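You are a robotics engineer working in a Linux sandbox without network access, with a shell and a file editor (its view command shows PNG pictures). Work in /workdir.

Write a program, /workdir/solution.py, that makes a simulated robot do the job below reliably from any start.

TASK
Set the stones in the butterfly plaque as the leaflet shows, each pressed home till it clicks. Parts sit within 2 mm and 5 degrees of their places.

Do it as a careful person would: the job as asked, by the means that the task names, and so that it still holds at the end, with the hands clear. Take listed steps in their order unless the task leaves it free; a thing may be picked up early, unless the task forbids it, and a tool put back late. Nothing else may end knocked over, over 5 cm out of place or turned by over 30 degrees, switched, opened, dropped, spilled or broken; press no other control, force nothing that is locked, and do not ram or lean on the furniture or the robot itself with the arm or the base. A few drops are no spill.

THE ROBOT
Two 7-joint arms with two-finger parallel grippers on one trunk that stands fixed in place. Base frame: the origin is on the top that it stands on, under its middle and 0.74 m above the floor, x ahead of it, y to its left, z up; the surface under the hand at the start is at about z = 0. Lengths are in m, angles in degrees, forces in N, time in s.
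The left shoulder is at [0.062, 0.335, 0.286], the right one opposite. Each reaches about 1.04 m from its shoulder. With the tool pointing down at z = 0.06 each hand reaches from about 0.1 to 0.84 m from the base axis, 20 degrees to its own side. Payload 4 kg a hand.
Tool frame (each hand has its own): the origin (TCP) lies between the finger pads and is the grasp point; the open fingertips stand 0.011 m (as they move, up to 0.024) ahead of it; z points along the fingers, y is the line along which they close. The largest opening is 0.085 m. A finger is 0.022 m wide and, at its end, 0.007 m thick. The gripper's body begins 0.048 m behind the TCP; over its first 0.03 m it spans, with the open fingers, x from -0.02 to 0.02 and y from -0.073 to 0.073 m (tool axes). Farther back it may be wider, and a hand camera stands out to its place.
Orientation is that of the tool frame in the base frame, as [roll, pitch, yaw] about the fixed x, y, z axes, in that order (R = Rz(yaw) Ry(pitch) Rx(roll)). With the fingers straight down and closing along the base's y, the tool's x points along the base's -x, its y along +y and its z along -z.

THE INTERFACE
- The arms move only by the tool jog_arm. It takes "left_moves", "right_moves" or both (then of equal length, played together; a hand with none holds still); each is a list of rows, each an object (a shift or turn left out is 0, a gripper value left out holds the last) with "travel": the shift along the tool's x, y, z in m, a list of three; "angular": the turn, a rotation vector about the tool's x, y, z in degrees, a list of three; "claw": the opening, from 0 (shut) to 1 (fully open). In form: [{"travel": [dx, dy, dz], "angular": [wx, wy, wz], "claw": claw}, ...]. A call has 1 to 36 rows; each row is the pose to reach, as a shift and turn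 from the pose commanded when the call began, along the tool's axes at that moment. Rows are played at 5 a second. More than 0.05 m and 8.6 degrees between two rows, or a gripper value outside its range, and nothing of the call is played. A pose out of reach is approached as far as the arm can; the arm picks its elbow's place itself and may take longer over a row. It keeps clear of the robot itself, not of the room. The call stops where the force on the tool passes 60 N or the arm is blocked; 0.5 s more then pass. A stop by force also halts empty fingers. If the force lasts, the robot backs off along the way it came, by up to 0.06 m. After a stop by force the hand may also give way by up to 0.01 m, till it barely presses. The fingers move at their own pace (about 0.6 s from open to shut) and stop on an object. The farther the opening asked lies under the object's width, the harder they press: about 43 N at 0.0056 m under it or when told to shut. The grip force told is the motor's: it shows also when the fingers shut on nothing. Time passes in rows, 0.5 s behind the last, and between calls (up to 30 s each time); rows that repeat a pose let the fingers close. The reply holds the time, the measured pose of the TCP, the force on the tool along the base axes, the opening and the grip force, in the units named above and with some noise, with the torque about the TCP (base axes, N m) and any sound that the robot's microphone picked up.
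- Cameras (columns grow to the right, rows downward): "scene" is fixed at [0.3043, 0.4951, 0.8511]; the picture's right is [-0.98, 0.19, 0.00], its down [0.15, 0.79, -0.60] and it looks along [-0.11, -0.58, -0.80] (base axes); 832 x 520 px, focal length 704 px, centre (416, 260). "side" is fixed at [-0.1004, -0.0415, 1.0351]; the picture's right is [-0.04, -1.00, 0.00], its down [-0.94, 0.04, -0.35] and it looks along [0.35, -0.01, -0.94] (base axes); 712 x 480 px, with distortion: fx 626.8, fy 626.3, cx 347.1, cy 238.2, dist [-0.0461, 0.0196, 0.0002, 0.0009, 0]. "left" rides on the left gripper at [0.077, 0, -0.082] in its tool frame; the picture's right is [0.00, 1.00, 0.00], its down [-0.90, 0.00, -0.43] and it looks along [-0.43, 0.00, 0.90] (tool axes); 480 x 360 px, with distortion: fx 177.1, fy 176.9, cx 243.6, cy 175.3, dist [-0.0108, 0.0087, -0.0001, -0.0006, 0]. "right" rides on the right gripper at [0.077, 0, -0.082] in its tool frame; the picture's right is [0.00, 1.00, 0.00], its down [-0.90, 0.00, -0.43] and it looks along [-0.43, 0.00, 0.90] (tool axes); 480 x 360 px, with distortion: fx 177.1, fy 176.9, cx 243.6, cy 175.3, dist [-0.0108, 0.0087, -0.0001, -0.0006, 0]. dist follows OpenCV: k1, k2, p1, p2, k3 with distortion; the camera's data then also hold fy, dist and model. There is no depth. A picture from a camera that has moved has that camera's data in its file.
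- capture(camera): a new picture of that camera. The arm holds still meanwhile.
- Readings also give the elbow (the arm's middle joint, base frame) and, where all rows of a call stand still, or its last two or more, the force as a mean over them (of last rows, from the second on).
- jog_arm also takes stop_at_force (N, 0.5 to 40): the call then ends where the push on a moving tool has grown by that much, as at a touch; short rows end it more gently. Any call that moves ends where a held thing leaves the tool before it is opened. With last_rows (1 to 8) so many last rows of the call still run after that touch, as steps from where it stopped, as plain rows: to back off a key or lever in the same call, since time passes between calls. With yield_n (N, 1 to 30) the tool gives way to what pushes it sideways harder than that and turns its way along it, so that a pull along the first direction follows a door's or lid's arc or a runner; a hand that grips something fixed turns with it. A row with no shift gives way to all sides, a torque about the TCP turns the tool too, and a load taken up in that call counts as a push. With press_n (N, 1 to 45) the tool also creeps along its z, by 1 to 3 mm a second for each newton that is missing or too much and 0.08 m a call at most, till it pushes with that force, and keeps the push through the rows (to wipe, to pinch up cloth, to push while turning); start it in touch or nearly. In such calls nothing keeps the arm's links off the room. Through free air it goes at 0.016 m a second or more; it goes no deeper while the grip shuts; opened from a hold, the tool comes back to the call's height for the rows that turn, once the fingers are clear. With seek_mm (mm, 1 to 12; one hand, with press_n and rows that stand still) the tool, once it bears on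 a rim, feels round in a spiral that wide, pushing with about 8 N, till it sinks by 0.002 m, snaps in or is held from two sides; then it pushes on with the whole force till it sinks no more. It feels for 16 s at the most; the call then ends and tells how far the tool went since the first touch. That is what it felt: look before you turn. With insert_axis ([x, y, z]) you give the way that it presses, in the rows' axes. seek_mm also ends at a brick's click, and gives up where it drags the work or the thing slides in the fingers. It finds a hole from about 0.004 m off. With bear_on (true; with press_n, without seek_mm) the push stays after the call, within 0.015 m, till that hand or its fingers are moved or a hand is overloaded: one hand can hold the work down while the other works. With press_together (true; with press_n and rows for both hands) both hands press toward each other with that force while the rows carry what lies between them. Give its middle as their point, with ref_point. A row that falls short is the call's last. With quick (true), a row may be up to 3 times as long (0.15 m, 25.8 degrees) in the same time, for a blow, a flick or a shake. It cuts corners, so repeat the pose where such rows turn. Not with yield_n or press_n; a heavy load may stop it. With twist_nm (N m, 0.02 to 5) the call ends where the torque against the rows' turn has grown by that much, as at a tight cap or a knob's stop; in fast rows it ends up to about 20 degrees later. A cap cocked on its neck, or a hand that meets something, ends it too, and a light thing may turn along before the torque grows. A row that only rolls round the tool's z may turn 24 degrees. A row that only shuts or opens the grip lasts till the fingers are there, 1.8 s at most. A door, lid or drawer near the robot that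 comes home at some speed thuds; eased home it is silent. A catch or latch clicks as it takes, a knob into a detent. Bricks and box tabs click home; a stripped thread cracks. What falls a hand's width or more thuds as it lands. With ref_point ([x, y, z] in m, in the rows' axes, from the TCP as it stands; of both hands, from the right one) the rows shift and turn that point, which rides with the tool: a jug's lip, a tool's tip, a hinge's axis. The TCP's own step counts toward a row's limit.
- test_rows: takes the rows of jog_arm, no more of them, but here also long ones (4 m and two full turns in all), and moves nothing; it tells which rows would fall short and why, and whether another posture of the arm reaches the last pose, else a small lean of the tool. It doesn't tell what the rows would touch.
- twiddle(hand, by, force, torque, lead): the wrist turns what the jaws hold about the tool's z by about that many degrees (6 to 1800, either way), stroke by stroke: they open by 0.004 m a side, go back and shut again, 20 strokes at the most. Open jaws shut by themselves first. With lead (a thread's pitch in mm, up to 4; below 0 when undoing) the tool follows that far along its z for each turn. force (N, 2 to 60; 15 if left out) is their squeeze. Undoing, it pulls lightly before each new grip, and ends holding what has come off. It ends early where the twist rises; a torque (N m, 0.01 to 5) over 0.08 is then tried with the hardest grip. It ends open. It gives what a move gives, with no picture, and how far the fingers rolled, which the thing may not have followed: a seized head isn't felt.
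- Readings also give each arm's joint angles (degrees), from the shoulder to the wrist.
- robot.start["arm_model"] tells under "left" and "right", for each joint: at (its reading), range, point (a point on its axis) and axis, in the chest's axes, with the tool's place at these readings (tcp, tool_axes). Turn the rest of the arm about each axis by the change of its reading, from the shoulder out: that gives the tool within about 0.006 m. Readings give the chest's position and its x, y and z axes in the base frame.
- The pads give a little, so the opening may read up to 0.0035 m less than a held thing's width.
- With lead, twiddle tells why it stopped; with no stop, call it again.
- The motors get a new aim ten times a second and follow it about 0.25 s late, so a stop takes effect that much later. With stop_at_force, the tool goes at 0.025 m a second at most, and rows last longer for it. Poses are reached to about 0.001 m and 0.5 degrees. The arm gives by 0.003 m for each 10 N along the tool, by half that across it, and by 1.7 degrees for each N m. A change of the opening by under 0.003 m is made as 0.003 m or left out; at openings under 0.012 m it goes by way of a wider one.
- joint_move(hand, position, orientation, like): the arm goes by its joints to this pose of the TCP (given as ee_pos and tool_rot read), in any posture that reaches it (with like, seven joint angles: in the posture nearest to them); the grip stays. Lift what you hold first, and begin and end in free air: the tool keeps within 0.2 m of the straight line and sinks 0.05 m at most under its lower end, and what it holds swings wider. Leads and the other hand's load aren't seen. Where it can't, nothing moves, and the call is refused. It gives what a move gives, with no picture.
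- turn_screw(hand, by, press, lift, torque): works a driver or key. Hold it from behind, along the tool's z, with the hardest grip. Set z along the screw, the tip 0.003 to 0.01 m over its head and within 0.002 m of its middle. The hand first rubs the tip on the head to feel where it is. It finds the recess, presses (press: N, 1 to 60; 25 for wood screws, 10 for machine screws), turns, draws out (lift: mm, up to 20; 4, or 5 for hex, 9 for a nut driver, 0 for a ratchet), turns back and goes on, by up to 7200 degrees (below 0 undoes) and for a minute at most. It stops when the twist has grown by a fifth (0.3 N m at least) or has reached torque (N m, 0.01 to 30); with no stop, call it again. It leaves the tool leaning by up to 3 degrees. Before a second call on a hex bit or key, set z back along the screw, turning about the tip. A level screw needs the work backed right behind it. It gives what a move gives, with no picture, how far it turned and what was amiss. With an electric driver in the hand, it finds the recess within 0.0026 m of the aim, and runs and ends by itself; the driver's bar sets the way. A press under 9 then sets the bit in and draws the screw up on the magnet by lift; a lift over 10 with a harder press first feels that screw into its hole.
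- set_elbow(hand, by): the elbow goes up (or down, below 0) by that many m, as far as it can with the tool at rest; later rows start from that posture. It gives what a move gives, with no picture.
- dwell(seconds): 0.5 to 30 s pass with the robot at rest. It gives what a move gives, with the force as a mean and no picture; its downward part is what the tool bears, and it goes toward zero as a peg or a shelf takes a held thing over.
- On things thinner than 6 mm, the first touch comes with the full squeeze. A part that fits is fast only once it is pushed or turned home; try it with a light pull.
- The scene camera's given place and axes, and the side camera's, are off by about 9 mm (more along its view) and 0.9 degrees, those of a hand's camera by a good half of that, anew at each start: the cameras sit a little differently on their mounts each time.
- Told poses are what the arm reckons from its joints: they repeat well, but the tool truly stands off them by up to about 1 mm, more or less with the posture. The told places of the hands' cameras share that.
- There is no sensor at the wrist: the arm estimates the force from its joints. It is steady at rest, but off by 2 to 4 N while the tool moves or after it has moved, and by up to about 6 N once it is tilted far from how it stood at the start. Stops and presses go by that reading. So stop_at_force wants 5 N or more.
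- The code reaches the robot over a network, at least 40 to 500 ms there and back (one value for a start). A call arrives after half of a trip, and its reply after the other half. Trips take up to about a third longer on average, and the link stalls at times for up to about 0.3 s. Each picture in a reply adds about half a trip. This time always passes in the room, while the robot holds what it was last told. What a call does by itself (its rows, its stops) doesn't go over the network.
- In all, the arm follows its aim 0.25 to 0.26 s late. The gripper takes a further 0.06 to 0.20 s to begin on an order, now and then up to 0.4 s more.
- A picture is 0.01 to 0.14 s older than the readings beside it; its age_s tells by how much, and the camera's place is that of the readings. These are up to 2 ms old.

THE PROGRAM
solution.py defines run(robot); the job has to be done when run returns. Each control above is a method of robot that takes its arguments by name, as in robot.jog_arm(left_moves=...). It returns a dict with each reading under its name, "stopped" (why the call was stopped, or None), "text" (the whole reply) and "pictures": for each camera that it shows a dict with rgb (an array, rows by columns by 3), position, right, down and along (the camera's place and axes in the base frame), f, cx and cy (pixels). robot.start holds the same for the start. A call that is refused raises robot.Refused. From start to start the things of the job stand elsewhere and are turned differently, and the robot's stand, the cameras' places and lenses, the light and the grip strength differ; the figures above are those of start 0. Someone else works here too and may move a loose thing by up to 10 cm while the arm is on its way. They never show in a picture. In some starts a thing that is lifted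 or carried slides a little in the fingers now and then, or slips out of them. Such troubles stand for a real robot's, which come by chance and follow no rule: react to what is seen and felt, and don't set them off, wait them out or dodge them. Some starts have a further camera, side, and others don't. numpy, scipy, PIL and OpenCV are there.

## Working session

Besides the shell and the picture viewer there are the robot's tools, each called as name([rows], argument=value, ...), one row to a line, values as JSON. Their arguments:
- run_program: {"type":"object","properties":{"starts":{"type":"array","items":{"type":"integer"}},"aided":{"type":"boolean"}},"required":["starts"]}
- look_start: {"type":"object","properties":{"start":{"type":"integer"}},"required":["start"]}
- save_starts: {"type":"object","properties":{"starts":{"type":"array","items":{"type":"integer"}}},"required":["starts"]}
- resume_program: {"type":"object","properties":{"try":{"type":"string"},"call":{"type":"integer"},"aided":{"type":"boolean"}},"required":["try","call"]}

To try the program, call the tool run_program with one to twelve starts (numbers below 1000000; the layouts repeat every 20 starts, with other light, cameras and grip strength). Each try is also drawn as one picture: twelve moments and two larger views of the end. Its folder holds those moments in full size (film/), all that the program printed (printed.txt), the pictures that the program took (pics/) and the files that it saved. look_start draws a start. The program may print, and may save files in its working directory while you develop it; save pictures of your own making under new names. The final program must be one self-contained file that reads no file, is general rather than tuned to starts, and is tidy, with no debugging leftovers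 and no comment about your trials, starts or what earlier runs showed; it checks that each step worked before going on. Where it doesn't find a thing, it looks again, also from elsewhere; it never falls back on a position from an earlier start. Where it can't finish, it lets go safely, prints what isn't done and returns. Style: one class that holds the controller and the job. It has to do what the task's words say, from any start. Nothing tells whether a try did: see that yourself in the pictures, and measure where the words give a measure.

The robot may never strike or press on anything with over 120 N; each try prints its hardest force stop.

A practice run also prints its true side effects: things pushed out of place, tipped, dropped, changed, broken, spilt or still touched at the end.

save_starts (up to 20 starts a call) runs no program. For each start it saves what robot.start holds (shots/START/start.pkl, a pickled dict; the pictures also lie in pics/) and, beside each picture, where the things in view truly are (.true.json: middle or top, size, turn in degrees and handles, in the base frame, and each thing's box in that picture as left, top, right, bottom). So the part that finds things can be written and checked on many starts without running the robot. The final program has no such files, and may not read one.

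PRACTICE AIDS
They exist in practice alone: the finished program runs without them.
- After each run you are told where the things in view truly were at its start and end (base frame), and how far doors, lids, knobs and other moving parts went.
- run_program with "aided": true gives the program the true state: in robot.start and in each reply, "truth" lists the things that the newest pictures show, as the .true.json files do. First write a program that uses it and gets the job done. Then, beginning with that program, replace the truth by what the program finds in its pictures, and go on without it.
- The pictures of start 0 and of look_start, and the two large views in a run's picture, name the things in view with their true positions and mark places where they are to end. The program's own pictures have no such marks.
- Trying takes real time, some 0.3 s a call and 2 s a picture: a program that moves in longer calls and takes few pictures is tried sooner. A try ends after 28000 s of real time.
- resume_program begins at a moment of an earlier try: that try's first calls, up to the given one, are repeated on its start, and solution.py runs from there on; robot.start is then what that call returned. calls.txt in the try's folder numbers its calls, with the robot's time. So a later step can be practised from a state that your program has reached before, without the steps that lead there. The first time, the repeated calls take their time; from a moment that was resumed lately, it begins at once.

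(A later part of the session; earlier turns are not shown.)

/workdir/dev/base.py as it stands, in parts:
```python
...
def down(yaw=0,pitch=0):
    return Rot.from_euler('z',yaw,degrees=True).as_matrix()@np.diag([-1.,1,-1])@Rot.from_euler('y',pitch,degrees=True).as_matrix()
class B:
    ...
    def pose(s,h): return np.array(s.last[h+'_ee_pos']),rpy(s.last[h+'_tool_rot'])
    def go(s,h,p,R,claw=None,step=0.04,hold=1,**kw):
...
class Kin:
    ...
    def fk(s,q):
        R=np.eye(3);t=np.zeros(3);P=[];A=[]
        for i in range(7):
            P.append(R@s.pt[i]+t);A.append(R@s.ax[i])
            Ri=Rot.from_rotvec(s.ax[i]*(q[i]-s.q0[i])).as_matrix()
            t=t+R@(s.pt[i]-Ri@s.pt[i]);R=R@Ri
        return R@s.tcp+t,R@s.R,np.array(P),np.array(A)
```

View /workdir/pics/a.png

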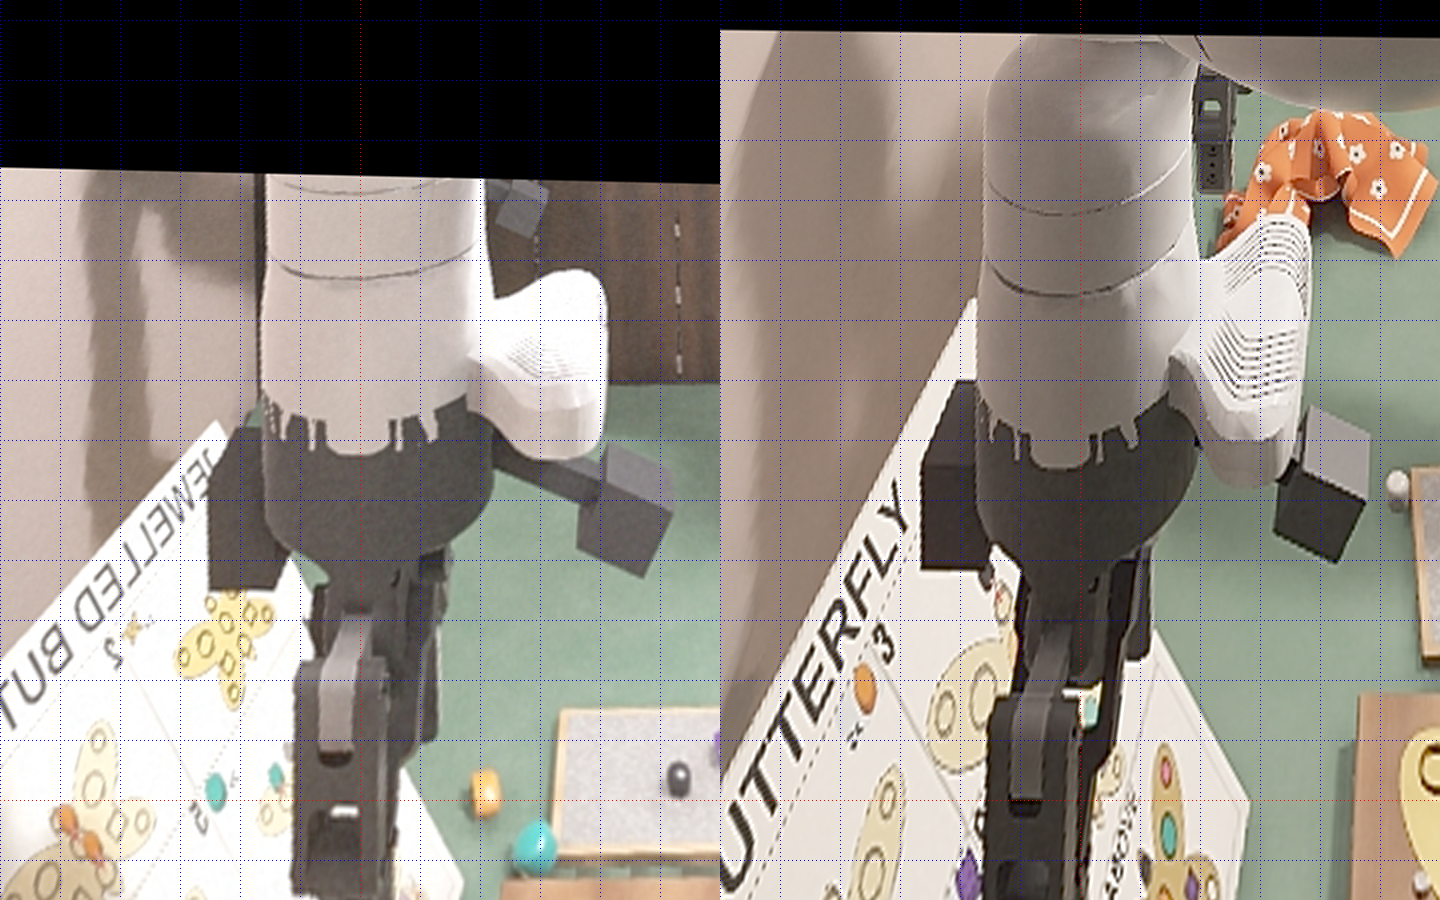

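```bash
cd /workdir
cat > dev/e5.py <<'E'
def run(robot):
    b=B(robot); K=Kin(robot.start,'left'); h='left'
    def jm(q):
        t=b.last['clock']; t0=time.time(); q0=np.array(b.last[h+'_joint angles']); p,R,_,_=K.fk(np.radians(q))
        b.last=robot.joint_move(hand=h,position=list(p),orientation=list(Rot.from_matrix(R).as_euler('xyz',degrees=True)),like=q)
        print('jm',np.abs(q-q0).round(),'dt %.1f real %.1f'%(b.last['clock']-t,time.time()-t0),(b.last[h+'_joint angles']-np.array(q)).round(1))
    def pred(p,R):
        q=np.radians(b.last[h+'_joint angles']); p0,R0=b.pose(h); w=Rot.from_matrix(R0.T@R).as_rotvec()
        for s in np.linspace(0,1,30)[1:]:
            for k in range(2):
                a,Ra,P,A=K.fk(q); e=np.r_[p0+(p-p0)*s-a,Rot.from_matrix(R0@Rot.from_rotvec(w*s).as_matrix()@Ra.T).as_rotvec()]
                q=q+np.linalg.pinv(np.r_[np.cross(A,a-P).T,A.T])@e
        b.go(h,p,R); print('  pred-act',(np.degrees(q)-b.last[h+'_joint angles']).round(1),b.last[h+'_joint angles'])
    b.go(h,b.pose(h)[0]+[-0.03,0,0.06],down())
    jm([20,10,0,100,0,70,120]); jm([20,10,0,100,0,70,-60]); jm([20,10,0,100,0,70,-40]); jm([45,20,0,100,0,60,-40]); jm([45,20,0,100,60,60,-40]);jm([45,20,0,100,0,60,0])
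    pred(np.array([0.28,0,0.15]),down(100)); pred(np.array([0.28,0,0.15]),down(0)); pred(np.array([0.25,-0.1,0.12]),down(90,45)); pred(np.array([0.25,-0.1,0.12]),down(90,-30));pred(np.array([0.3,0.1,0.12]),down(200))
E
cat dev/base.py dev/e5.py > solution.py
```

```text
(no output)
```

run_program(starts=[11,8,3])

```text
start 11: the program ran to its end; ended at 44 s after 12 calls; force stops 0; side effects: none; picture: runs/008_start11/film.png
truly, at the start (base frame, m): black round stone middle [0.233, 0.297, 0.018], turned 89.0 degrees; orange oval stone middle [0.219, 0.214, 0.018], turned 23.0 degrees; orange oval stone middle [0.347, -0.217, 0.018], turned -37.0 degrees; teal round stone middle [0.279, 0.272, 0.018], turned -85.0 degrees; pink round stone middle [0.326, 0.209, 0.018], turned -63.0 degrees; purple square stone middle [0.343, 0.249, 0.018], turned 30.0 degrees; white round stone middle [0.284, 0.22, 0.018], turned -85.0 degrees; teal round stone middle [0.286, -0.131, 0.018], turned -177.0 degrees; pink round stone middle [0.335, -0.137, 0.018], turned -77.0 degrees; purple square stone middle [0.237, -0.241, 0.011], turned 17.0 degrees; white round stone middle [0.229, -0.17, 0.018], turned 23.0 degrees; butterfly plaque leaflet middle [0.543, 0.046, 0.133], turned -85.0 degrees; stone board middle [0.275, -0.169, 0.005], turned -89.0 degrees; stone board middle [0.281, 0.246, 0.005], turned -85.0 degrees; butterfly plaque middle [0.281, 0.03, 0.027], turned -90.0 degrees; setting block middle [0.28, 0.03, 0.015], turned -90.0 degrees
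truly, at the end (base frame, m): black round stone middle [0.233, 0.297, 0.018], turned 89.0 degrees; orange oval stone middle [0.219, 0.214, 0.018], turned 23.0 degrees; orange oval stone middle [0.347, -0.217, 0.018], turned -37.0 degrees; teal round stone middle [0.279, 0.272, 0.018], turned -85.0 degrees; pink round stone middle [0.326, 0.209, 0.018], turned -63.0 degrees; purple square stone middle [0.343, 0.249, 0.018], turned 30.0 degrees; white round stone middle [0.284, 0.22, 0.018], turned -85.0 degrees; teal round stone middle [0.286, -0.131, 0.018], turned -177.0 degrees; pink round stone middle [0.335, -0.137, 0.018], turned -77.0 degrees; purple square stone middle [0.237, -0.241, 0.011], turned 17.0 degrees; white round stone middle [0.229, -0.17, 0.018], turned 23.0 degrees; butterfly plaque middle [0.281, 0.03, 0.027], turned -90.0 degrees; setting block middle [0.28, 0.03, 0.015], turned -90.0 degrees; stone board middle [0.275, -0.169, 0.005], turned -89.0 degrees; butterfly plaque leaflet middle [0.543, 0.046, 0.133], turned -85.0 degrees; stone board middle [0.281, 0.246, 0.005], turned -85.0 degrees
left go [0.4251 0.2968 0.3783] err [ 0.1 -0.4  0. ] [ 0.  -0.1 -0. ] stop None F [-1.0, -0.7, 0.3] open 0.0853 0.0 clock 1.2 pics []
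jm [68. 11. 77. 16. 20. 21. 33.] dt 4.3 real 3.1 [-1.9  0.2 -2.2 -0.3  0.3  0.3 -0.4]
jm [  2.   0.   2.   0.   0.   0. 180.] dt 9.8 real 7.0 [ 0.4 -0.2  0.5  0.3 -0.2 -0.2  0.2]
jm [ 0.  0.  0.  0.  0.  0. 20.] dt 1.9 real 1.5 [-1.6 -0.1 -1.9  0.1  0.2 -0.2 -0.3]
jm [27. 10.  2.  0.  0. 10.  0.] dt 1.9 real 1.3 [-0.3 -0.1 -0.6  0.2  0.3 -0.3 -0.4]
jm [ 0.  0.  1.  0. 60.  0.  0.] dt 3.9 real 2.6 [ 0.4  0.   0.6 -0.2 -0.5 -0.1  0.4]
jm [ 0.  0.  1.  0. 60.  0. 40.] dt 3.9 real 2.8 [-0.9  0.  -1.3  0.1  0.7 -0.1 -0.9]
left go [0.28 0.   0.15] err [-0.6  0.2  0.4] [ 0.18  0.13 -0.1 ] stop None F [-0.9, -0.6, 0.6] open 0.0853 0.0 clock 28.8 pics []
  pred-act [ 0.2 -0.1  0.3  0.2 -0.1 -0.4  0.2] [47.9, 23.9, -11.1, 109.0, 6.0, 47.9, 17.9]
left go [0.28 0.   0.15] err [ 0.5 -0.2 -0.2] [-0.3 -0.2 -0.1] stop None F [-2.0, -1.4, 1.6] open 0.0853 0.1 clock 32.3 pics []
  pred-act [-0.   0.3 -0.3 -0.3  0.2  0.6 -0.3] [29.5, 28.0, -36.9, 108.8, 21.7, 49.8, 102.7]
left go [ 0.25 -0.1   0.12] err [ 0.  -0.4  0.7] [0.1  0.21 0.19] stop None F [-2.8, -0.1, 0.2] open 0.0853 0.1 clock 35.7 pics []
  pred-act [ 0.2 -0.3  0.8  0.1  2.   0.2 -1.6] [6.9, 49.5, -60.5, 135.2, -25.4, -23.6, 74.2]
left go [ 0.25 -0.1   0.12] err [-0.2  0.6  0.5] [-0.   -0.26 -0.25] stop None F [-1.7, -2.1, 1.1] open 0.0853 0.0 clock 39.1 pics []
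  pred-act [ 0.3  0.4  1.2 -0.3 -1.1  0.3  0.8] [82.1, 54.1, 21.8, 65.7, -4.8, 90.0, 26.7]
left go [0.3  0.1  0.12] err [ -30.5 -119.5   -0.9] [ 11.84  17.1  -64.36] stop None F [-0.5, -0.4, -0.2] open 0.0853 0.1 clock 43.7 pics []
  pred-act [-17.6 -47.4 -41.5  32.9  25.3 -60.  -69.5] [100.4, 73.7, 94.1, 91.5, -56.2, 103.2, 39.8]

start 8: the program ran to its end; ended at 42 s after 12 calls; force stops 0; side effects: none; picture: runs/008_start8/film.png
truly, at the start (base frame, m): black round stone middle [0.228, 0.251, 0.018], turned 132.0 degrees; orange oval stone middle [0.3, 0.219, 0.009], turned 62.0 degrees; orange oval stone middle [0.312, -0.235, 0.009], turned 91.0 degrees; teal round stone middle [0.281, 0.26, 0.018], turned 166.0 degrees; pink round stone middle [0.188, 0.235, 0.018], turned -129.0 degrees; purple square stone middle [0.114, 0.283, 0.008], turned 21.0 degrees; white round stone middle [0.225, 0.192, 0.018], turned -84.0 degrees; teal round stone middle [0.126, -0.206, 0.013], turned -118.0 degrees; pink round stone middle [0.208, -0.212, 0.018], turned 42.0 degrees; purple square stone middle [0.123, -0.113, 0.009], turned -34.0 degrees; white round stone middle [0.194, -0.11, 0.008], turned -178.0 degrees; butterfly plaque leaflet middle [0.48, -0.015, 0.133], turned -82.0 degrees; stone board middle [0.217, -0.18, 0.005], turned -89.0 degrees; butterfly plaque middle [0.231, 0.03, 0.027], turned -90.0 degrees; setting block middle [0.23, 0.03, 0.015], turned -90.0 degrees; stone board middle [0.209, 0.239, 0.005], turned -101.0 degrees
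truly, at the end (base frame, m): black round stone middle [0.228, 0.251, 0.018], turned 132.0 degrees; orange oval stone middle [0.3, 0.219, 0.009], turned 62.0 degrees; orange oval stone middle [0.312, -0.235, 0.009], turned 91.0 degrees; teal round stone middle [0.281, 0.26, 0.018], turned 166.0 degrees; purple square stone middle [0.114, 0.283, 0.008], turned 21.0 degrees; white round stone middle [0.225, 0.192, 0.018], turned -84.0 degrees; teal round stone middle [0.126, -0.206, 0.013], turned -118.0 degrees; pink round stone middle [0.208, -0.212, 0.018], turned 42.0 degrees; purple square stone middle [0.123, -0.113, 0.009], turned -34.0 degrees; white round stone middle [0.194, -0.11, 0.008], turned -178.0 degrees; butterfly plaque middle [0.231, 0.03, 0.027], turned -90.0 degrees; setting block middle [0.23, 0.03, 0.015], turned -90.0 degrees; stone board middle [0.217, -0.18, 0.005], turned -89.0 degrees; butterfly plaque leaflet middle [0.491, -0.009, 0.133], turned -84.0 degrees; stone board middle [0.209, 0.239, 0.005], turned -101.0 degrees; headscarf middle [0.388, -0.468, 0.026], its own corners [[0.467, -0.413, 0.005], [0.434, -0.489, 0.012], [0.344, -0.607, 0.003], [0.31, -0.42, 0.001]], 26% lying open
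left go [0.4689 0.215  0.3669] err [ 0.1 -0.3  0. ] [0.  0.  0.2] stop None F [1.0, 1.5, 0.2] open 0.0851 0.0 clock 1.2 pics []
jm [38. 12. 51. 24. 17. 19. 29.] dt 3.0 real 2.2 [-1.4  0.  -1.7  0.1  0.2 -0.1 -0.5]
jm [  1.   0.   2.   0.   0.   0. 180.] dt 9.8 real 6.6 [ 0.9 -0.1  1.2  0.2 -0.3 -0.2  0.2]
jm [ 1.  0.  1.  0.  0.  0. 20.] dt 1.9 real 1.5 [-1.1  0.  -1.3  0.1  0.1 -0.1 -0.1]
jm [26. 10.  1.  0.  0. 10.  0.] dt 2.0 real 1.5 [-0.4  0.2 -0.9 -0.1  0.7  0.2 -0.8]
jm [ 0.  0.  1.  0. 59.  0.  1.] dt 3.8 real 2.7 [ 0.  -0.1  0.2  0.  -0.4 -0.2  0.1]
jm [ 0.  0.  0.  0. 60.  0. 40.] dt 3.8 real 2.8 [-1.2  0.1 -1.7 -0.1  0.8  0.1 -0.9]
left go [0.28 0.   0.15] err [-0.1 -0.3 -0.1] [ 0. -0.  0.] stop None F [1.1, 2.5, 1.1] open 0.0851 0.2 clock 27.4 pics []
  pred-act [ 0.2 -0.1  0.3  0.1 -0.3 -0.   0.3] [47.7, 23.9, -11.4, 109.1, 6.3, 47.6, 17.6]
left go [0.28 0.   0.15] err [ 0.4  0.4 -0.3] [-0.1 -0.2 -0. ] stop None F [-0.8, 3.1, 0.4] open 0.0851 0.1 clock 30.8 pics []
  pred-act [-0.2  0.3 -0.4 -0.3  0.2  0.4 -0.2] [29.4, 28.1, -37.2, 108.8, 21.9, 50.1, 102.4]
left go [ 0.25 -0.1   0.12] err [-0.1  0.1  0.4] [-0.2   0.21 -0.11] stop None F [-0.5, 4.5, 2.0] open 0.0851 0.1 clock 34.2 pics []
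  pred-act [ 0.4 -0.4  0.4 -0.   0.4 -0.  -0.7] [6.8, 49.5, -60.0, 135.3, -23.5, -23.3, 72.9]
left go [ 0.25 -0.1   0.12] err [-0.6 -0.2  0.8] [ 0. -0.  0.] stop None F [-2.0, 0.5, 0.6] open 0.0851 0.1 clock 37.8 pics []
  pred-act [ 0.3  0.2  0.9 -0.  -0.6  0.   0.6] [81.5, 54.1, 20.7, 65.4, -4.4, 90.2, 26.2]
left go [0.3  0.1  0.12] err [ -35.6 -140.7    0.2] [ 14.16  20.14 -74.8 ] stop None F [-0.9, 1.7, 0.5] open 0.0851 0.1 clock 41.9 pics []
  pred-act [-18.2 -54.2 -48.8  39.6  29.6 -68.8 -78.8] [100.3, 80.1, 100.2, 84.8, -59.7, 111.6, 48.2]

start 3: the program ran to its end; ended at 42 s after 12 calls; force stops 0; side effects: none; picture: runs/008_start3/film.png
truly, at the start (base frame, m): black round stone middle [0.262, 0.215, 0.018], turned 61.0 degrees; orange oval stone middle [0.132, 0.301, 0.008], turned -60.0 degrees; orange oval stone middle [0.288, -0.267, 0.008], turned 101.0 degrees; teal round stone middle [0.312, 0.187, 0.013], turned -58.0 degrees; pink round stone middle [0.131, 0.247, 0.008], turned 149.0 degrees; purple square stone middle [0.231, 0.249, 0.018], turned 74.0 degrees; white round stone middle [0.229, 0.287, 0.018], turned -172.0 degrees; teal round stone middle [0.221, -0.182, 0.018], turned -91.0 degrees; pink round stone middle [0.31, -0.192, 0.008], turned -41.0 degrees; purple square stone middle [0.125, -0.228, 0.008], turned -61.0 degrees; white round stone middle [0.196, -0.109, 0.008], turned -24.0 degrees; butterfly plaque leaflet middle [0.482, 0.088, 0.133], turned -98.0 degrees; stone board middle [0.22, 0.235, 0.005], turned -90.0 degrees; butterfly plaque middle [0.231, 0.03, 0.027], turned -90.0 degrees; stone board middle [0.22, -0.175, 0.005], turned -90.0 degrees; setting block middle [0.23, 0.03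, 0.015], turned -90.0 degrees
truly, at the end (base frame, m): black round stone middle [0.262, 0.215, 0.018], turned 61.0 degrees; orange oval stone middle [0.132, 0.301, 0.008], turned -60.0 degrees; orange oval stone middle [0.288, -0.267, 0.008], turned 101.0 degrees; teal round stone middle [0.312, 0.187, 0.013], turned -58.0 degrees; pink round stone middle [0.131, 0.247, 0.008], turned 149.0 degrees; purple square stone middle [0.231, 0.249, 0.018], turned 74.0 degrees; white round stone middle [0.229, 0.287, 0.018], turned -172.0 degrees; teal round stone middle [0.221, -0.182, 0.018], turned -91.0 degrees; pink round stone middle [0.31, -0.192, 0.008], turned -41.0 degrees; purple square stone middle [0.125, -0.228, 0.008], turned -61.0 degrees; white round stone middle [0.196, -0.109, 0.008], turned -24.0 degrees; butterfly plaque middle [0.231, 0.03, 0.027], turned -90.0 degrees; setting block middle [0.23, 0.03, 0.015], turned -90.0 degrees; butterfly plaque leaflet middle [0.482, 0.088, 0.133], turned -98.0 degrees; stone board middle [0.22, 0.235, 0.005], turned -90.0 degrees; stone board middle [0.22, -0.175, 0.005], turned -90.0 degrees
left go [0.3738 0.2203 0.3984] err [-0.6  0.2  0. ] [-0.  -0.1  0. ] stop None F [-1.3, -3.0, -0.6] open 0.0852 0.1 clock 1.2 pics []
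jm [46.  5. 50. 14.  4. 20. 36.] dt 3.0 real 2.1 [-1.6  0.2 -2.2 -0.1  0.6  0.1 -0.5]
jm [  2.   0.   2.   0.   1.   0. 180.] dt 9.9 real 6.4 [ 0.8  0.   1.1 -0.1 -0.3  0.1  0.5]
jm [ 1.  0.  1.  0.  0.  0. 20.] dt 1.8 real 1.5 [-1.1  0.1 -1.4 -0.2  0.2  0.1 -0.1]
jm [26. 10.  1.  0.  0. 10.  0.] dt 1.9 real 1.3 [-0.5  0.3 -0.7 -0.3  0.2  0.3 -0.1]
jm [ 0.  0.  1.  0. 60.  0.  0.] dt 3.9 real 2.6 [ 0.4  0.2  0.4 -0.3 -0.4  0.2  0.3]
jm [ 0.  0.  0.  0. 60.  0. 40.] dt 3.8 real 3.0 [-1.4  0.  -2.   0.1  1.  -0.1 -1.1]
left go [0.28 0.   0.15] err [-0.2  0.1  0.2] [ 0.16  0.23 -0.2 ] stop None F [-1.4, -1.3, 0.3] open 0.0852 0.0 clock 27.4 pics []
  pred-act [ 0.5 -0.2  0.5  0.3 -0.1 -0.5 -0.2] [47.2, 24.0, -11.9, 108.9, 6.3, 48.0, 17.9]
left go [0.28 0.   0.15] err [ 0.2 -0.4  0.3] [-0.3 -0.2 -0. ] stop None F [0.4, -3.3, -0.9] open 0.0852 0.0 clock 30.8 pics []
  pred-act [-0.6  0.5 -1.  -0.3  0.6  0.6 -0.6] [29.6, 28.0, -37.0, 108.8, 21.7, 49.9, 102.5]
left go [ 0.25 -0.1   0.12] err [-0.3  0.3  0.3] [ 0.4   0.14 -0.04] stop None F [-0.9, -0.8, -0.7] open 0.0852 0.1 clock 34.2 pics []
  pred-act [ 0.3 -0.1  0.7  0.3  2.5 -0.5 -2.3] [6.9, 49.3, -60.4, 135.0, -25.9, -23.0, 74.8]
left go [ 0.25 -0.1   0.12] err [0.1 0.5 0.1] [-0.3  -0.17  0.2 ] stop None F [-1.3, -2.3, -0.9] open 0.0852 0.1 clock 37.8 pics []
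  pred-act [ 1.1  0.6  2.6 -0.3 -1.7  0.6  1.5] [81.4, 53.9, 20.6, 65.8, -4.3, 89.7, 26.0]
left go [0.3  0.1  0.12] err [ 0.4 -0.4 -0.5] [ 0.06  0.13 -0.1 ] stop None F [-1.4, -1.4, -0.1] open 0.0852 0.1 clock 42.1 pics []
  pred-act [-4.6 -2.9 -7.6  0.1  5.3 -2.8 -6. ] [86.6, 28.7, 58.8, 124.4, -35.2, 45.6, -24.8]
```

```bash
cd /workdir; ls -d runs/*; ls -l --time-style=full-iso runs/0{08,09,10}*/printed.txt
```

```text
runs/002_start11
runs/003_start0
runs/004_start0
runs/005_start11
runs/006_start11
runs/007_start11
runs/008_start11
runs/008_start3
runs/008_start8
-rw-r--r-- 1 agent agent 1793 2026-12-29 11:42:15.113324088 +0000 runs/008_start11/printed.txt
-rw-r--r-- 1 agent agent 1780 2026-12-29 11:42:18.303340853 +0000 runs/008_start3/printed.txt
-rw-r--r-- 1 agent agent 1773 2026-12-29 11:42:19.179055004 +0000 runs/008_start8/printed.txtls: cannot access 'runs/009*/printed.txt': No such file or directory
ls: cannot access 'runs/010*/printed.txt': No such file or directory
```

```bash
cd /workdir && ls -la . dev runs && cat dev/base.py dev/cam.py
```

```text
.:
total 40
drwxr-xr-x  7 agent agent 4096 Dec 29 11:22 .
drwxr-xr-x 22 root  root  4096 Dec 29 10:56 ..
drwxr-xr-x  2 agent agent 4096 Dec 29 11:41 dev
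drwxr-xr-x  2 agent agent 4096 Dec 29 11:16 pics
drwxr-xr-x 11 agent agent 4096 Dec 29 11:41 runs
drwxr-xr-x 22 agent agent 4096 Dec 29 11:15 shots
-rw-r--r--  1 agent agent 3812 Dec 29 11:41 solution.py
drwxr-xr-x  3 agent agent 4096 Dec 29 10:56 start0
-rw-r--r--  1 agent agent  532 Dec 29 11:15 truth.py

dev:
total 60
drwxr-xr-x 2 agent agent 4096 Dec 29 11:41 .
drwxr-xr-x 7 agent agent 4096 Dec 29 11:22 ..
-rw-r--r-- 1 agent agent 2402 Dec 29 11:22 base.py
-rw-r--r-- 1 agent agent 1051 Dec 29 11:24 cam.py
-rw-r--r-- 1 agent agent  970 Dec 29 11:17 e1.py
-rw-r--r-- 1 agent agent 1990 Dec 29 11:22 e2.py
-rw-r--r-- 1 agent agent 1282 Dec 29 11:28 e3.py
-rw-r--r-- 1 agent agent 2486 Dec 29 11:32 e4.py
-rw-r--r-- 1 agent agent 1410 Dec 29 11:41 e5.py
-rw-r--r-- 1 agent agent 2220 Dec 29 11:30 fit2.py
-rw-r--r-- 1 agent agent 1765 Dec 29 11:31 fit3.py
-rw-r--r-- 1 agent agent 4482 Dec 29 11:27 fitplaque.py
-rw-r--r-- 1 agent agent  566 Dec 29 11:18 mont.py
-rw-r--r-- 1 agent agent 1289 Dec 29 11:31 plq.pkl

runs:
total 44
drwxr-xr-x 11 agent agent 4096 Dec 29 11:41 .
drwxr-xr-x  7 agent agent 4096 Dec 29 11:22 ..
drwxr-xr-x  3 agent agent 4096 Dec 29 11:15 002_start11
drwxr-xr-x  4 agent agent 4096 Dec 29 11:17 003_start0
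drwxr-xr-x  4 agent agent 4096 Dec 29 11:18 004_start0
drwxr-xr-x  4 agent agent 4096 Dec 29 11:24 005_start11
drwxr-xr-x  4 agent agent 4096 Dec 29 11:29 006_start11
drwxr-xr-x  4 agent agent 4096 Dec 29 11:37 007_start11
drwxr-xr-x  4 agent agent 4096 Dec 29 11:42 008_start11
drwxr-xr-x  4 agent agent 4096 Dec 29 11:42 008_start3
drwxr-xr-x  4 agent agent 4096 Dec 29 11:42 008_start8
import numpy as np, time, pickle, cv2
from scipy.spatial.transform import Rotation as Rot
def rpy(a): return Rot.from_euler('xyz',a,degrees=True).as_matrix()
def down(yaw=0,pitch=0):
    return Rot.from_euler('z',yaw,degrees=True).as_matrix()@np.diag([-1.,1,-1])@Rot.from_euler('y',pitch,degrees=True).as_matrix()
class B:
    def __init__(s,robot):
        s.r=robot; s.last=robot.start; s.shots=[]
        s.cmd={h:(np.array(s.last[h+'_ee_pos']),rpy(s.last[h+'_tool_rot'])) for h in('left','right')}
    def pose(s,h): return np.array(s.last[h+'_ee_pos']),rpy(s.last[h+'_tool_rot'])
    def go(s,h,p,R,claw=None,step=0.04,hold=1,**kw):
        p0,R0=s.pose(h); p=np.array(p,float)
        d=R0.T@(p-p0); w=Rot.from_matrix(R0.T@R).as_rotvec(degrees=True)
        n=int(max(1,np.ceil(np.linalg.norm(d)/step),np.ceil(np.linalg.norm(w)/8)))
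        rows=[dict(travel=list(d*min(1,(i+1)/n)),angular=list(w*min(1,(i+1)/n))) for i in range(n+hold)]
        if claw is not None:
            for r in rows: r['claw']=claw
        t=time.time()
        s.last=s.r.jog_arm(**{h+'_moves':rows},**kw)
        p1,R1=s.pose(h)
        print(h,'go',np.round(p,4),'err',np.round((p1-p)*1000,2),np.round(Rot.from_matrix(R1@R.T).as_rotvec(degrees=True),2),'stop',s.last['stopped'],'F',s.last[h+'_ft_force'],'open',s.last[h+'_opening'],s.last[h+'_gripper_force'],'clock',s.last['clock'],'pics',list(s.last.get('pictures',{})))
        return s.last
    def shot(s,h,tag=''):
        r=s.r.capture(camera=h)
        s.shots.append((tag,h,r['pictures'][h],{k:v for k,v in s.last.items() if k!='pictures'}))
        return r
    def save(s): pickle.dump(s.shots,open('shots.pkl','wb'))
class Kin:
    def __init__(s,start,h):
        m=start['arm_model'][h]
        s.q0=np.radians(m['at']); s.lim=np.radians(m['range'])
        A=np.array(start['chest axes']).T; c=np.array(start['chest position'])
        s.pt=np.array(m['point'])@A.T+c; s.ax=np.array(m['axis'])@A.T; s.ax/=np.linalg.norm(s.ax,axis=1)[:,None]
        s.tcp=A@np.array(m['tcp'])+c; s.R=Rot.from_matrix(A@np.array(m['tool_axes']).T).as_matrix()
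    def fk(s,q):
        R=np.eye(3);t=np.zeros(3);P=[];A=[]
        for i in range(7):
            P.append(R@s.pt[i]+t);A.append(R@s.ax[i])
            Ri=Rot.from_rotvec(s.ax[i]*(q[i]-s.q0[i])).as_matrix()
            t=t+R@(s.pt[i]-Ri@s.pt[i]);R=R@Ri
        return R@s.tcp+t,R@s.R,np.array(P),np.array(A)
import numpy as np, cv2
class Cam:
    def __init__(s,p):
        s.c=np.array(p['position'],float); R=np.array([p['right'],p['down'],p['along']],float).T
        u,_,v=np.linalg.svd(R); s.R=u@v
        s.K=np.array([[p['f'],0,p['cx']],[0,p.get('fy',p['f']),p['cy']],[0,0,1.]]); s.d=np.array(p.get('dist',[0]*5),float)
    def ray(s,uv):
        n=cv2.undistortPoints(np.array(uv,float).reshape(-1,1,2),s.K,s.d).reshape(-1,2)
        d=np.c_[n,np.ones(len(n))]@s.R.T; return d/np.linalg.norm(d,axis=1)[:,None]
    def plane(s,uv,z):
        d=s.ray(uv); return s.c+d*((z-s.c[2])/d[:,2])[:,None]
    def proj(s,P):
        q=(np.asarray(P,float)-s.c)@s.R; x,y=q[...,0]/q[...,2],q[...,1]/q[...,2]; k1,k2,p1,p2,k3=s.d
        r=x*x+y*y; g=1+r*(k1+r*(k2+r*k3))
        return np.stack([s.K[0,0]*(x*g+2*p1*x*y+p2*(r+2*x*x))+s.K[0,2],s.K[1,1]*(y*g+p1*(r+2*y*y)+2*p2*x*y)+s.K[1,2]],-1)
def tri(pairs):
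    A=np.zeros((3,3));b=np.zeros(3)
    for c,uv in pairs:
        d=c.ray([uv])[0];M=np.eye(3)-np.outer(d,d);A+=M;b+=M@c.c
    return np.linalg.solve(A,b)
```

```bash
cd /workdir && cat truth.py && cat dev/fit2.py && cat dev/mont.py && cat dev/e5.py
```

```text
import json,glob
def things(s):
    out={}
    for f in sorted(glob.glob(f'shots/{s}/pics/*.true.json')):
        for t in json.load(open(f))['things']:
            out[(t['name'],tuple(t['centre']))]=t
    return sorted(out.values(),key=lambda t:t['name'])
if __name__=='__main__':
    import sys
    for s in sys.argv[1:]:
        print('== start',s, [f.split('_')[-1] for f in glob.glob(f'shots/{s}/pics/*.png')])
        for t in things(s):
            print('  ',t['name'],t['centre'],t.get('size'),t.get('yaw'),t.get('tilt'))
import sys; sys.path.insert(0,'dev')
from fitplaque import *
def gn(f,z,n=4,c=1.0):
    for i in range(n):
        r=f(z); J=np.stack([(f(z+e*1e-3)-r)/1e-3 for e in np.eye(len(z))],1)
        w=1/(1+(r/c)**2); w[f.nd:]=1
        z=z-np.linalg.solve((J.T*w)@J,(J.T*w)@r)
    return z,np.sqrt(np.diag(np.linalg.inv((J.T*w)@J)))
x=np.array([-4.33,-0.06,1.74,-0.82,0.01,0.11,0.7,0.5,0,1,0]); D=np.zeros((len(V),6)); B=np.array([0,0,0,24.,0])
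def normals(c,W,W2,W3):
    uv=c.proj(W); n=(c.proj(W2)-uv)@[[0,1],[-1,0]]; n/=np.linalg.norm(n,axis=1)[:,None]
    return uv,n*np.sign(((c.proj(W3)-uv)*n).sum(1))[:,None]
def blk(P,B):
    a=B[2]*1e-2;R=np.array([[np.cos(a),-np.sin(a)],[np.sin(a),np.cos(a)]])
    return np.c_[(P@R.T+B[:2])*1e-3+[.28,.03],np.full(len(P),B[3]*1e-3)]
for it,rad in enumerate([5,4,3,2,2]):
    P,N,keep=outline(E); obs=[]
    for v,d in zip(V,D):
        c=cam(v,x,d); im=v[2]['rgb'].astype(float)
        uv,n=normals(c,world(P,x,ZP),world(P+N@[[0,1],[-1,0]]*.1,x,ZP),world(P+N*.1,x,ZP))
        m,ok=measure(im[...,1],uv,n,rad)
        uv,n2=normals(c,blk(bl,B),blk(bl+bn@[[0,1],[-1,0]]*.1,B),blk(bl+bn*.1,B))
        m2,ok2=measure(im[...,0]-im[...,1],uv,n2,rad); ok2&=((c.c-blk(bl,B))[:,:2]*bn).sum(1)<0
        obs.append((m,n,ok,m2,n2,ok2))
    def res(z):
        x=z[:11];Ez=z[11:26].reshape(3,5);B=z[26:31];D=z[31:].reshape(-1,6); r=[]
        P,_,_=outline(Ez,keep); W=world(P,x,ZP)
        for v,d,(m,n,ok,m2,n2,ok2) in zip(V,D,obs):
            c=cam(v,x,d)
            r.append((((c.proj(W)-m)*n).sum(1)+x[10])[ok]/0.3)
            r.append((((c.proj(blk(bl,B))-m2)*n2).sum(1)+B[4])[ok2]/0.3)
        res.nd=sum(map(len,r)); res.parts=list(r)
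        r+= [x[:6]/5,[x[9]/5,x[10]/.3],(D/[.4,.4,.4,.1,.1,.1]).ravel(),((Ez-E)*0.05).ravel(),[Ez[2,1]*100,Ez[2,4]*100,(Ez[0,0]-32)*50,Ez[2,0]*10]]
        return np.concatenate(r)
    z,sd=gn(res,np.r_[x,E.ravel(),B,D.ravel()])
    x=z[:11];E=z[11:26].reshape(3,5);B=z[26:31];D=z[31:].reshape(-1,6)
print(x.round(2),sd[:11].round(2));print(B.round(2));print(E.round(2));print(D.round(2)); res(z); print([round(np.median(abs(r))*.3,2) for r in res.parts])
P,_,_=outline(E); print(P.min(0),P.max(0))
pickle.dump((x,E,D),open('dev/plq.pkl','wb'))
import sys
from PIL import Image
# usage: mont.py out cols scale crop(l,t,r,b or -) files...
out,cols,sc,crop=sys.argv[1],int(sys.argv[2]),float(sys.argv[3]),sys.argv[4]
ims=[Image.open(f).convert('RGB') for f in sys.argv[5:]]
if crop!='-': ims=[i.crop(tuple(map(int,crop.split(',')))) for i in ims]
ims=[i.resize((int(i.width*sc),int(i.height*sc)),Image.BICUBIC) for i in ims]
w=max(i.width for i in ims);h=max(i.height for i in ims)
W=Image.new('RGB',(w*cols,h*((len(ims)+cols-1)//cols)))
for k,i in enumerate(ims): W.paste(i,((k%cols)*w,(k//cols)*h))
W.save(out)
def run(robot):
    b=B(robot); K=Kin(robot.start,'left'); h='left'
    def jm(q):
        t=b.last['clock']; t0=time.time(); q0=np.array(b.last[h+'_joint angles']); p,R,_,_=K.fk(np.radians(q))
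        b.last=robot.joint_move(hand=h,position=list(p),orientation=list(Rot.from_matrix(R).as_euler('xyz',degrees=True)),like=q)
        print('jm',np.abs(q-q0).round(),'dt %.1f real %.1f'%(b.last['clock']-t,time.time()-t0),(b.last[h+'_joint angles']-np.array(q)).round(1))
    def pred(p,R):
        q=np.radians(b.last[h+'_joint angles']); p0,R0=b.pose(h); w=Rot.from_matrix(R0.T@R).as_rotvec()
        for s in np.linspace(0,1,30)[1:]:
            for k in range(2):
                a,Ra,P,A=K.fk(q); e=np.r_[p0+(p-p0)*s-a,Rot.from_matrix(R0@Rot.from_rotvec(w*s).as_matrix()@Ra.T).as_rotvec()]
                q=q+np.linalg.pinv(np.r_[np.cross(A,a-P).T,A.T])@e
        b.go(h,p,R); print('  pred-act',(np.degrees(q)-b.last[h+'_joint angles']).round(1),b.last[h+'_joint angles'])
    b.go(h,b.pose(h)[0]+[-0.03,0,0.06],down())
    jm([20,10,0,100,0,70,120]); jm([20,10,0,100,0,70,-60]); jm([20,10,0,100,0,70,-40]); jm([45,20,0,100,0,60,-40]); jm([45,20,0,100,60,60,-40]);jm([45,20,0,100,0,60,0])
    pred(np.array([0.28,0,0.15]),down(100)); pred(np.array([0.28,0,0.15]),down(0)); pred(np.array([0.25,-0.1,0.12]),down(90,45)); pred(np.array([0.25,-0.1,0.12]),down(90,-30));pred(np.array([0.3,0.1,0.12]),down(200))
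```

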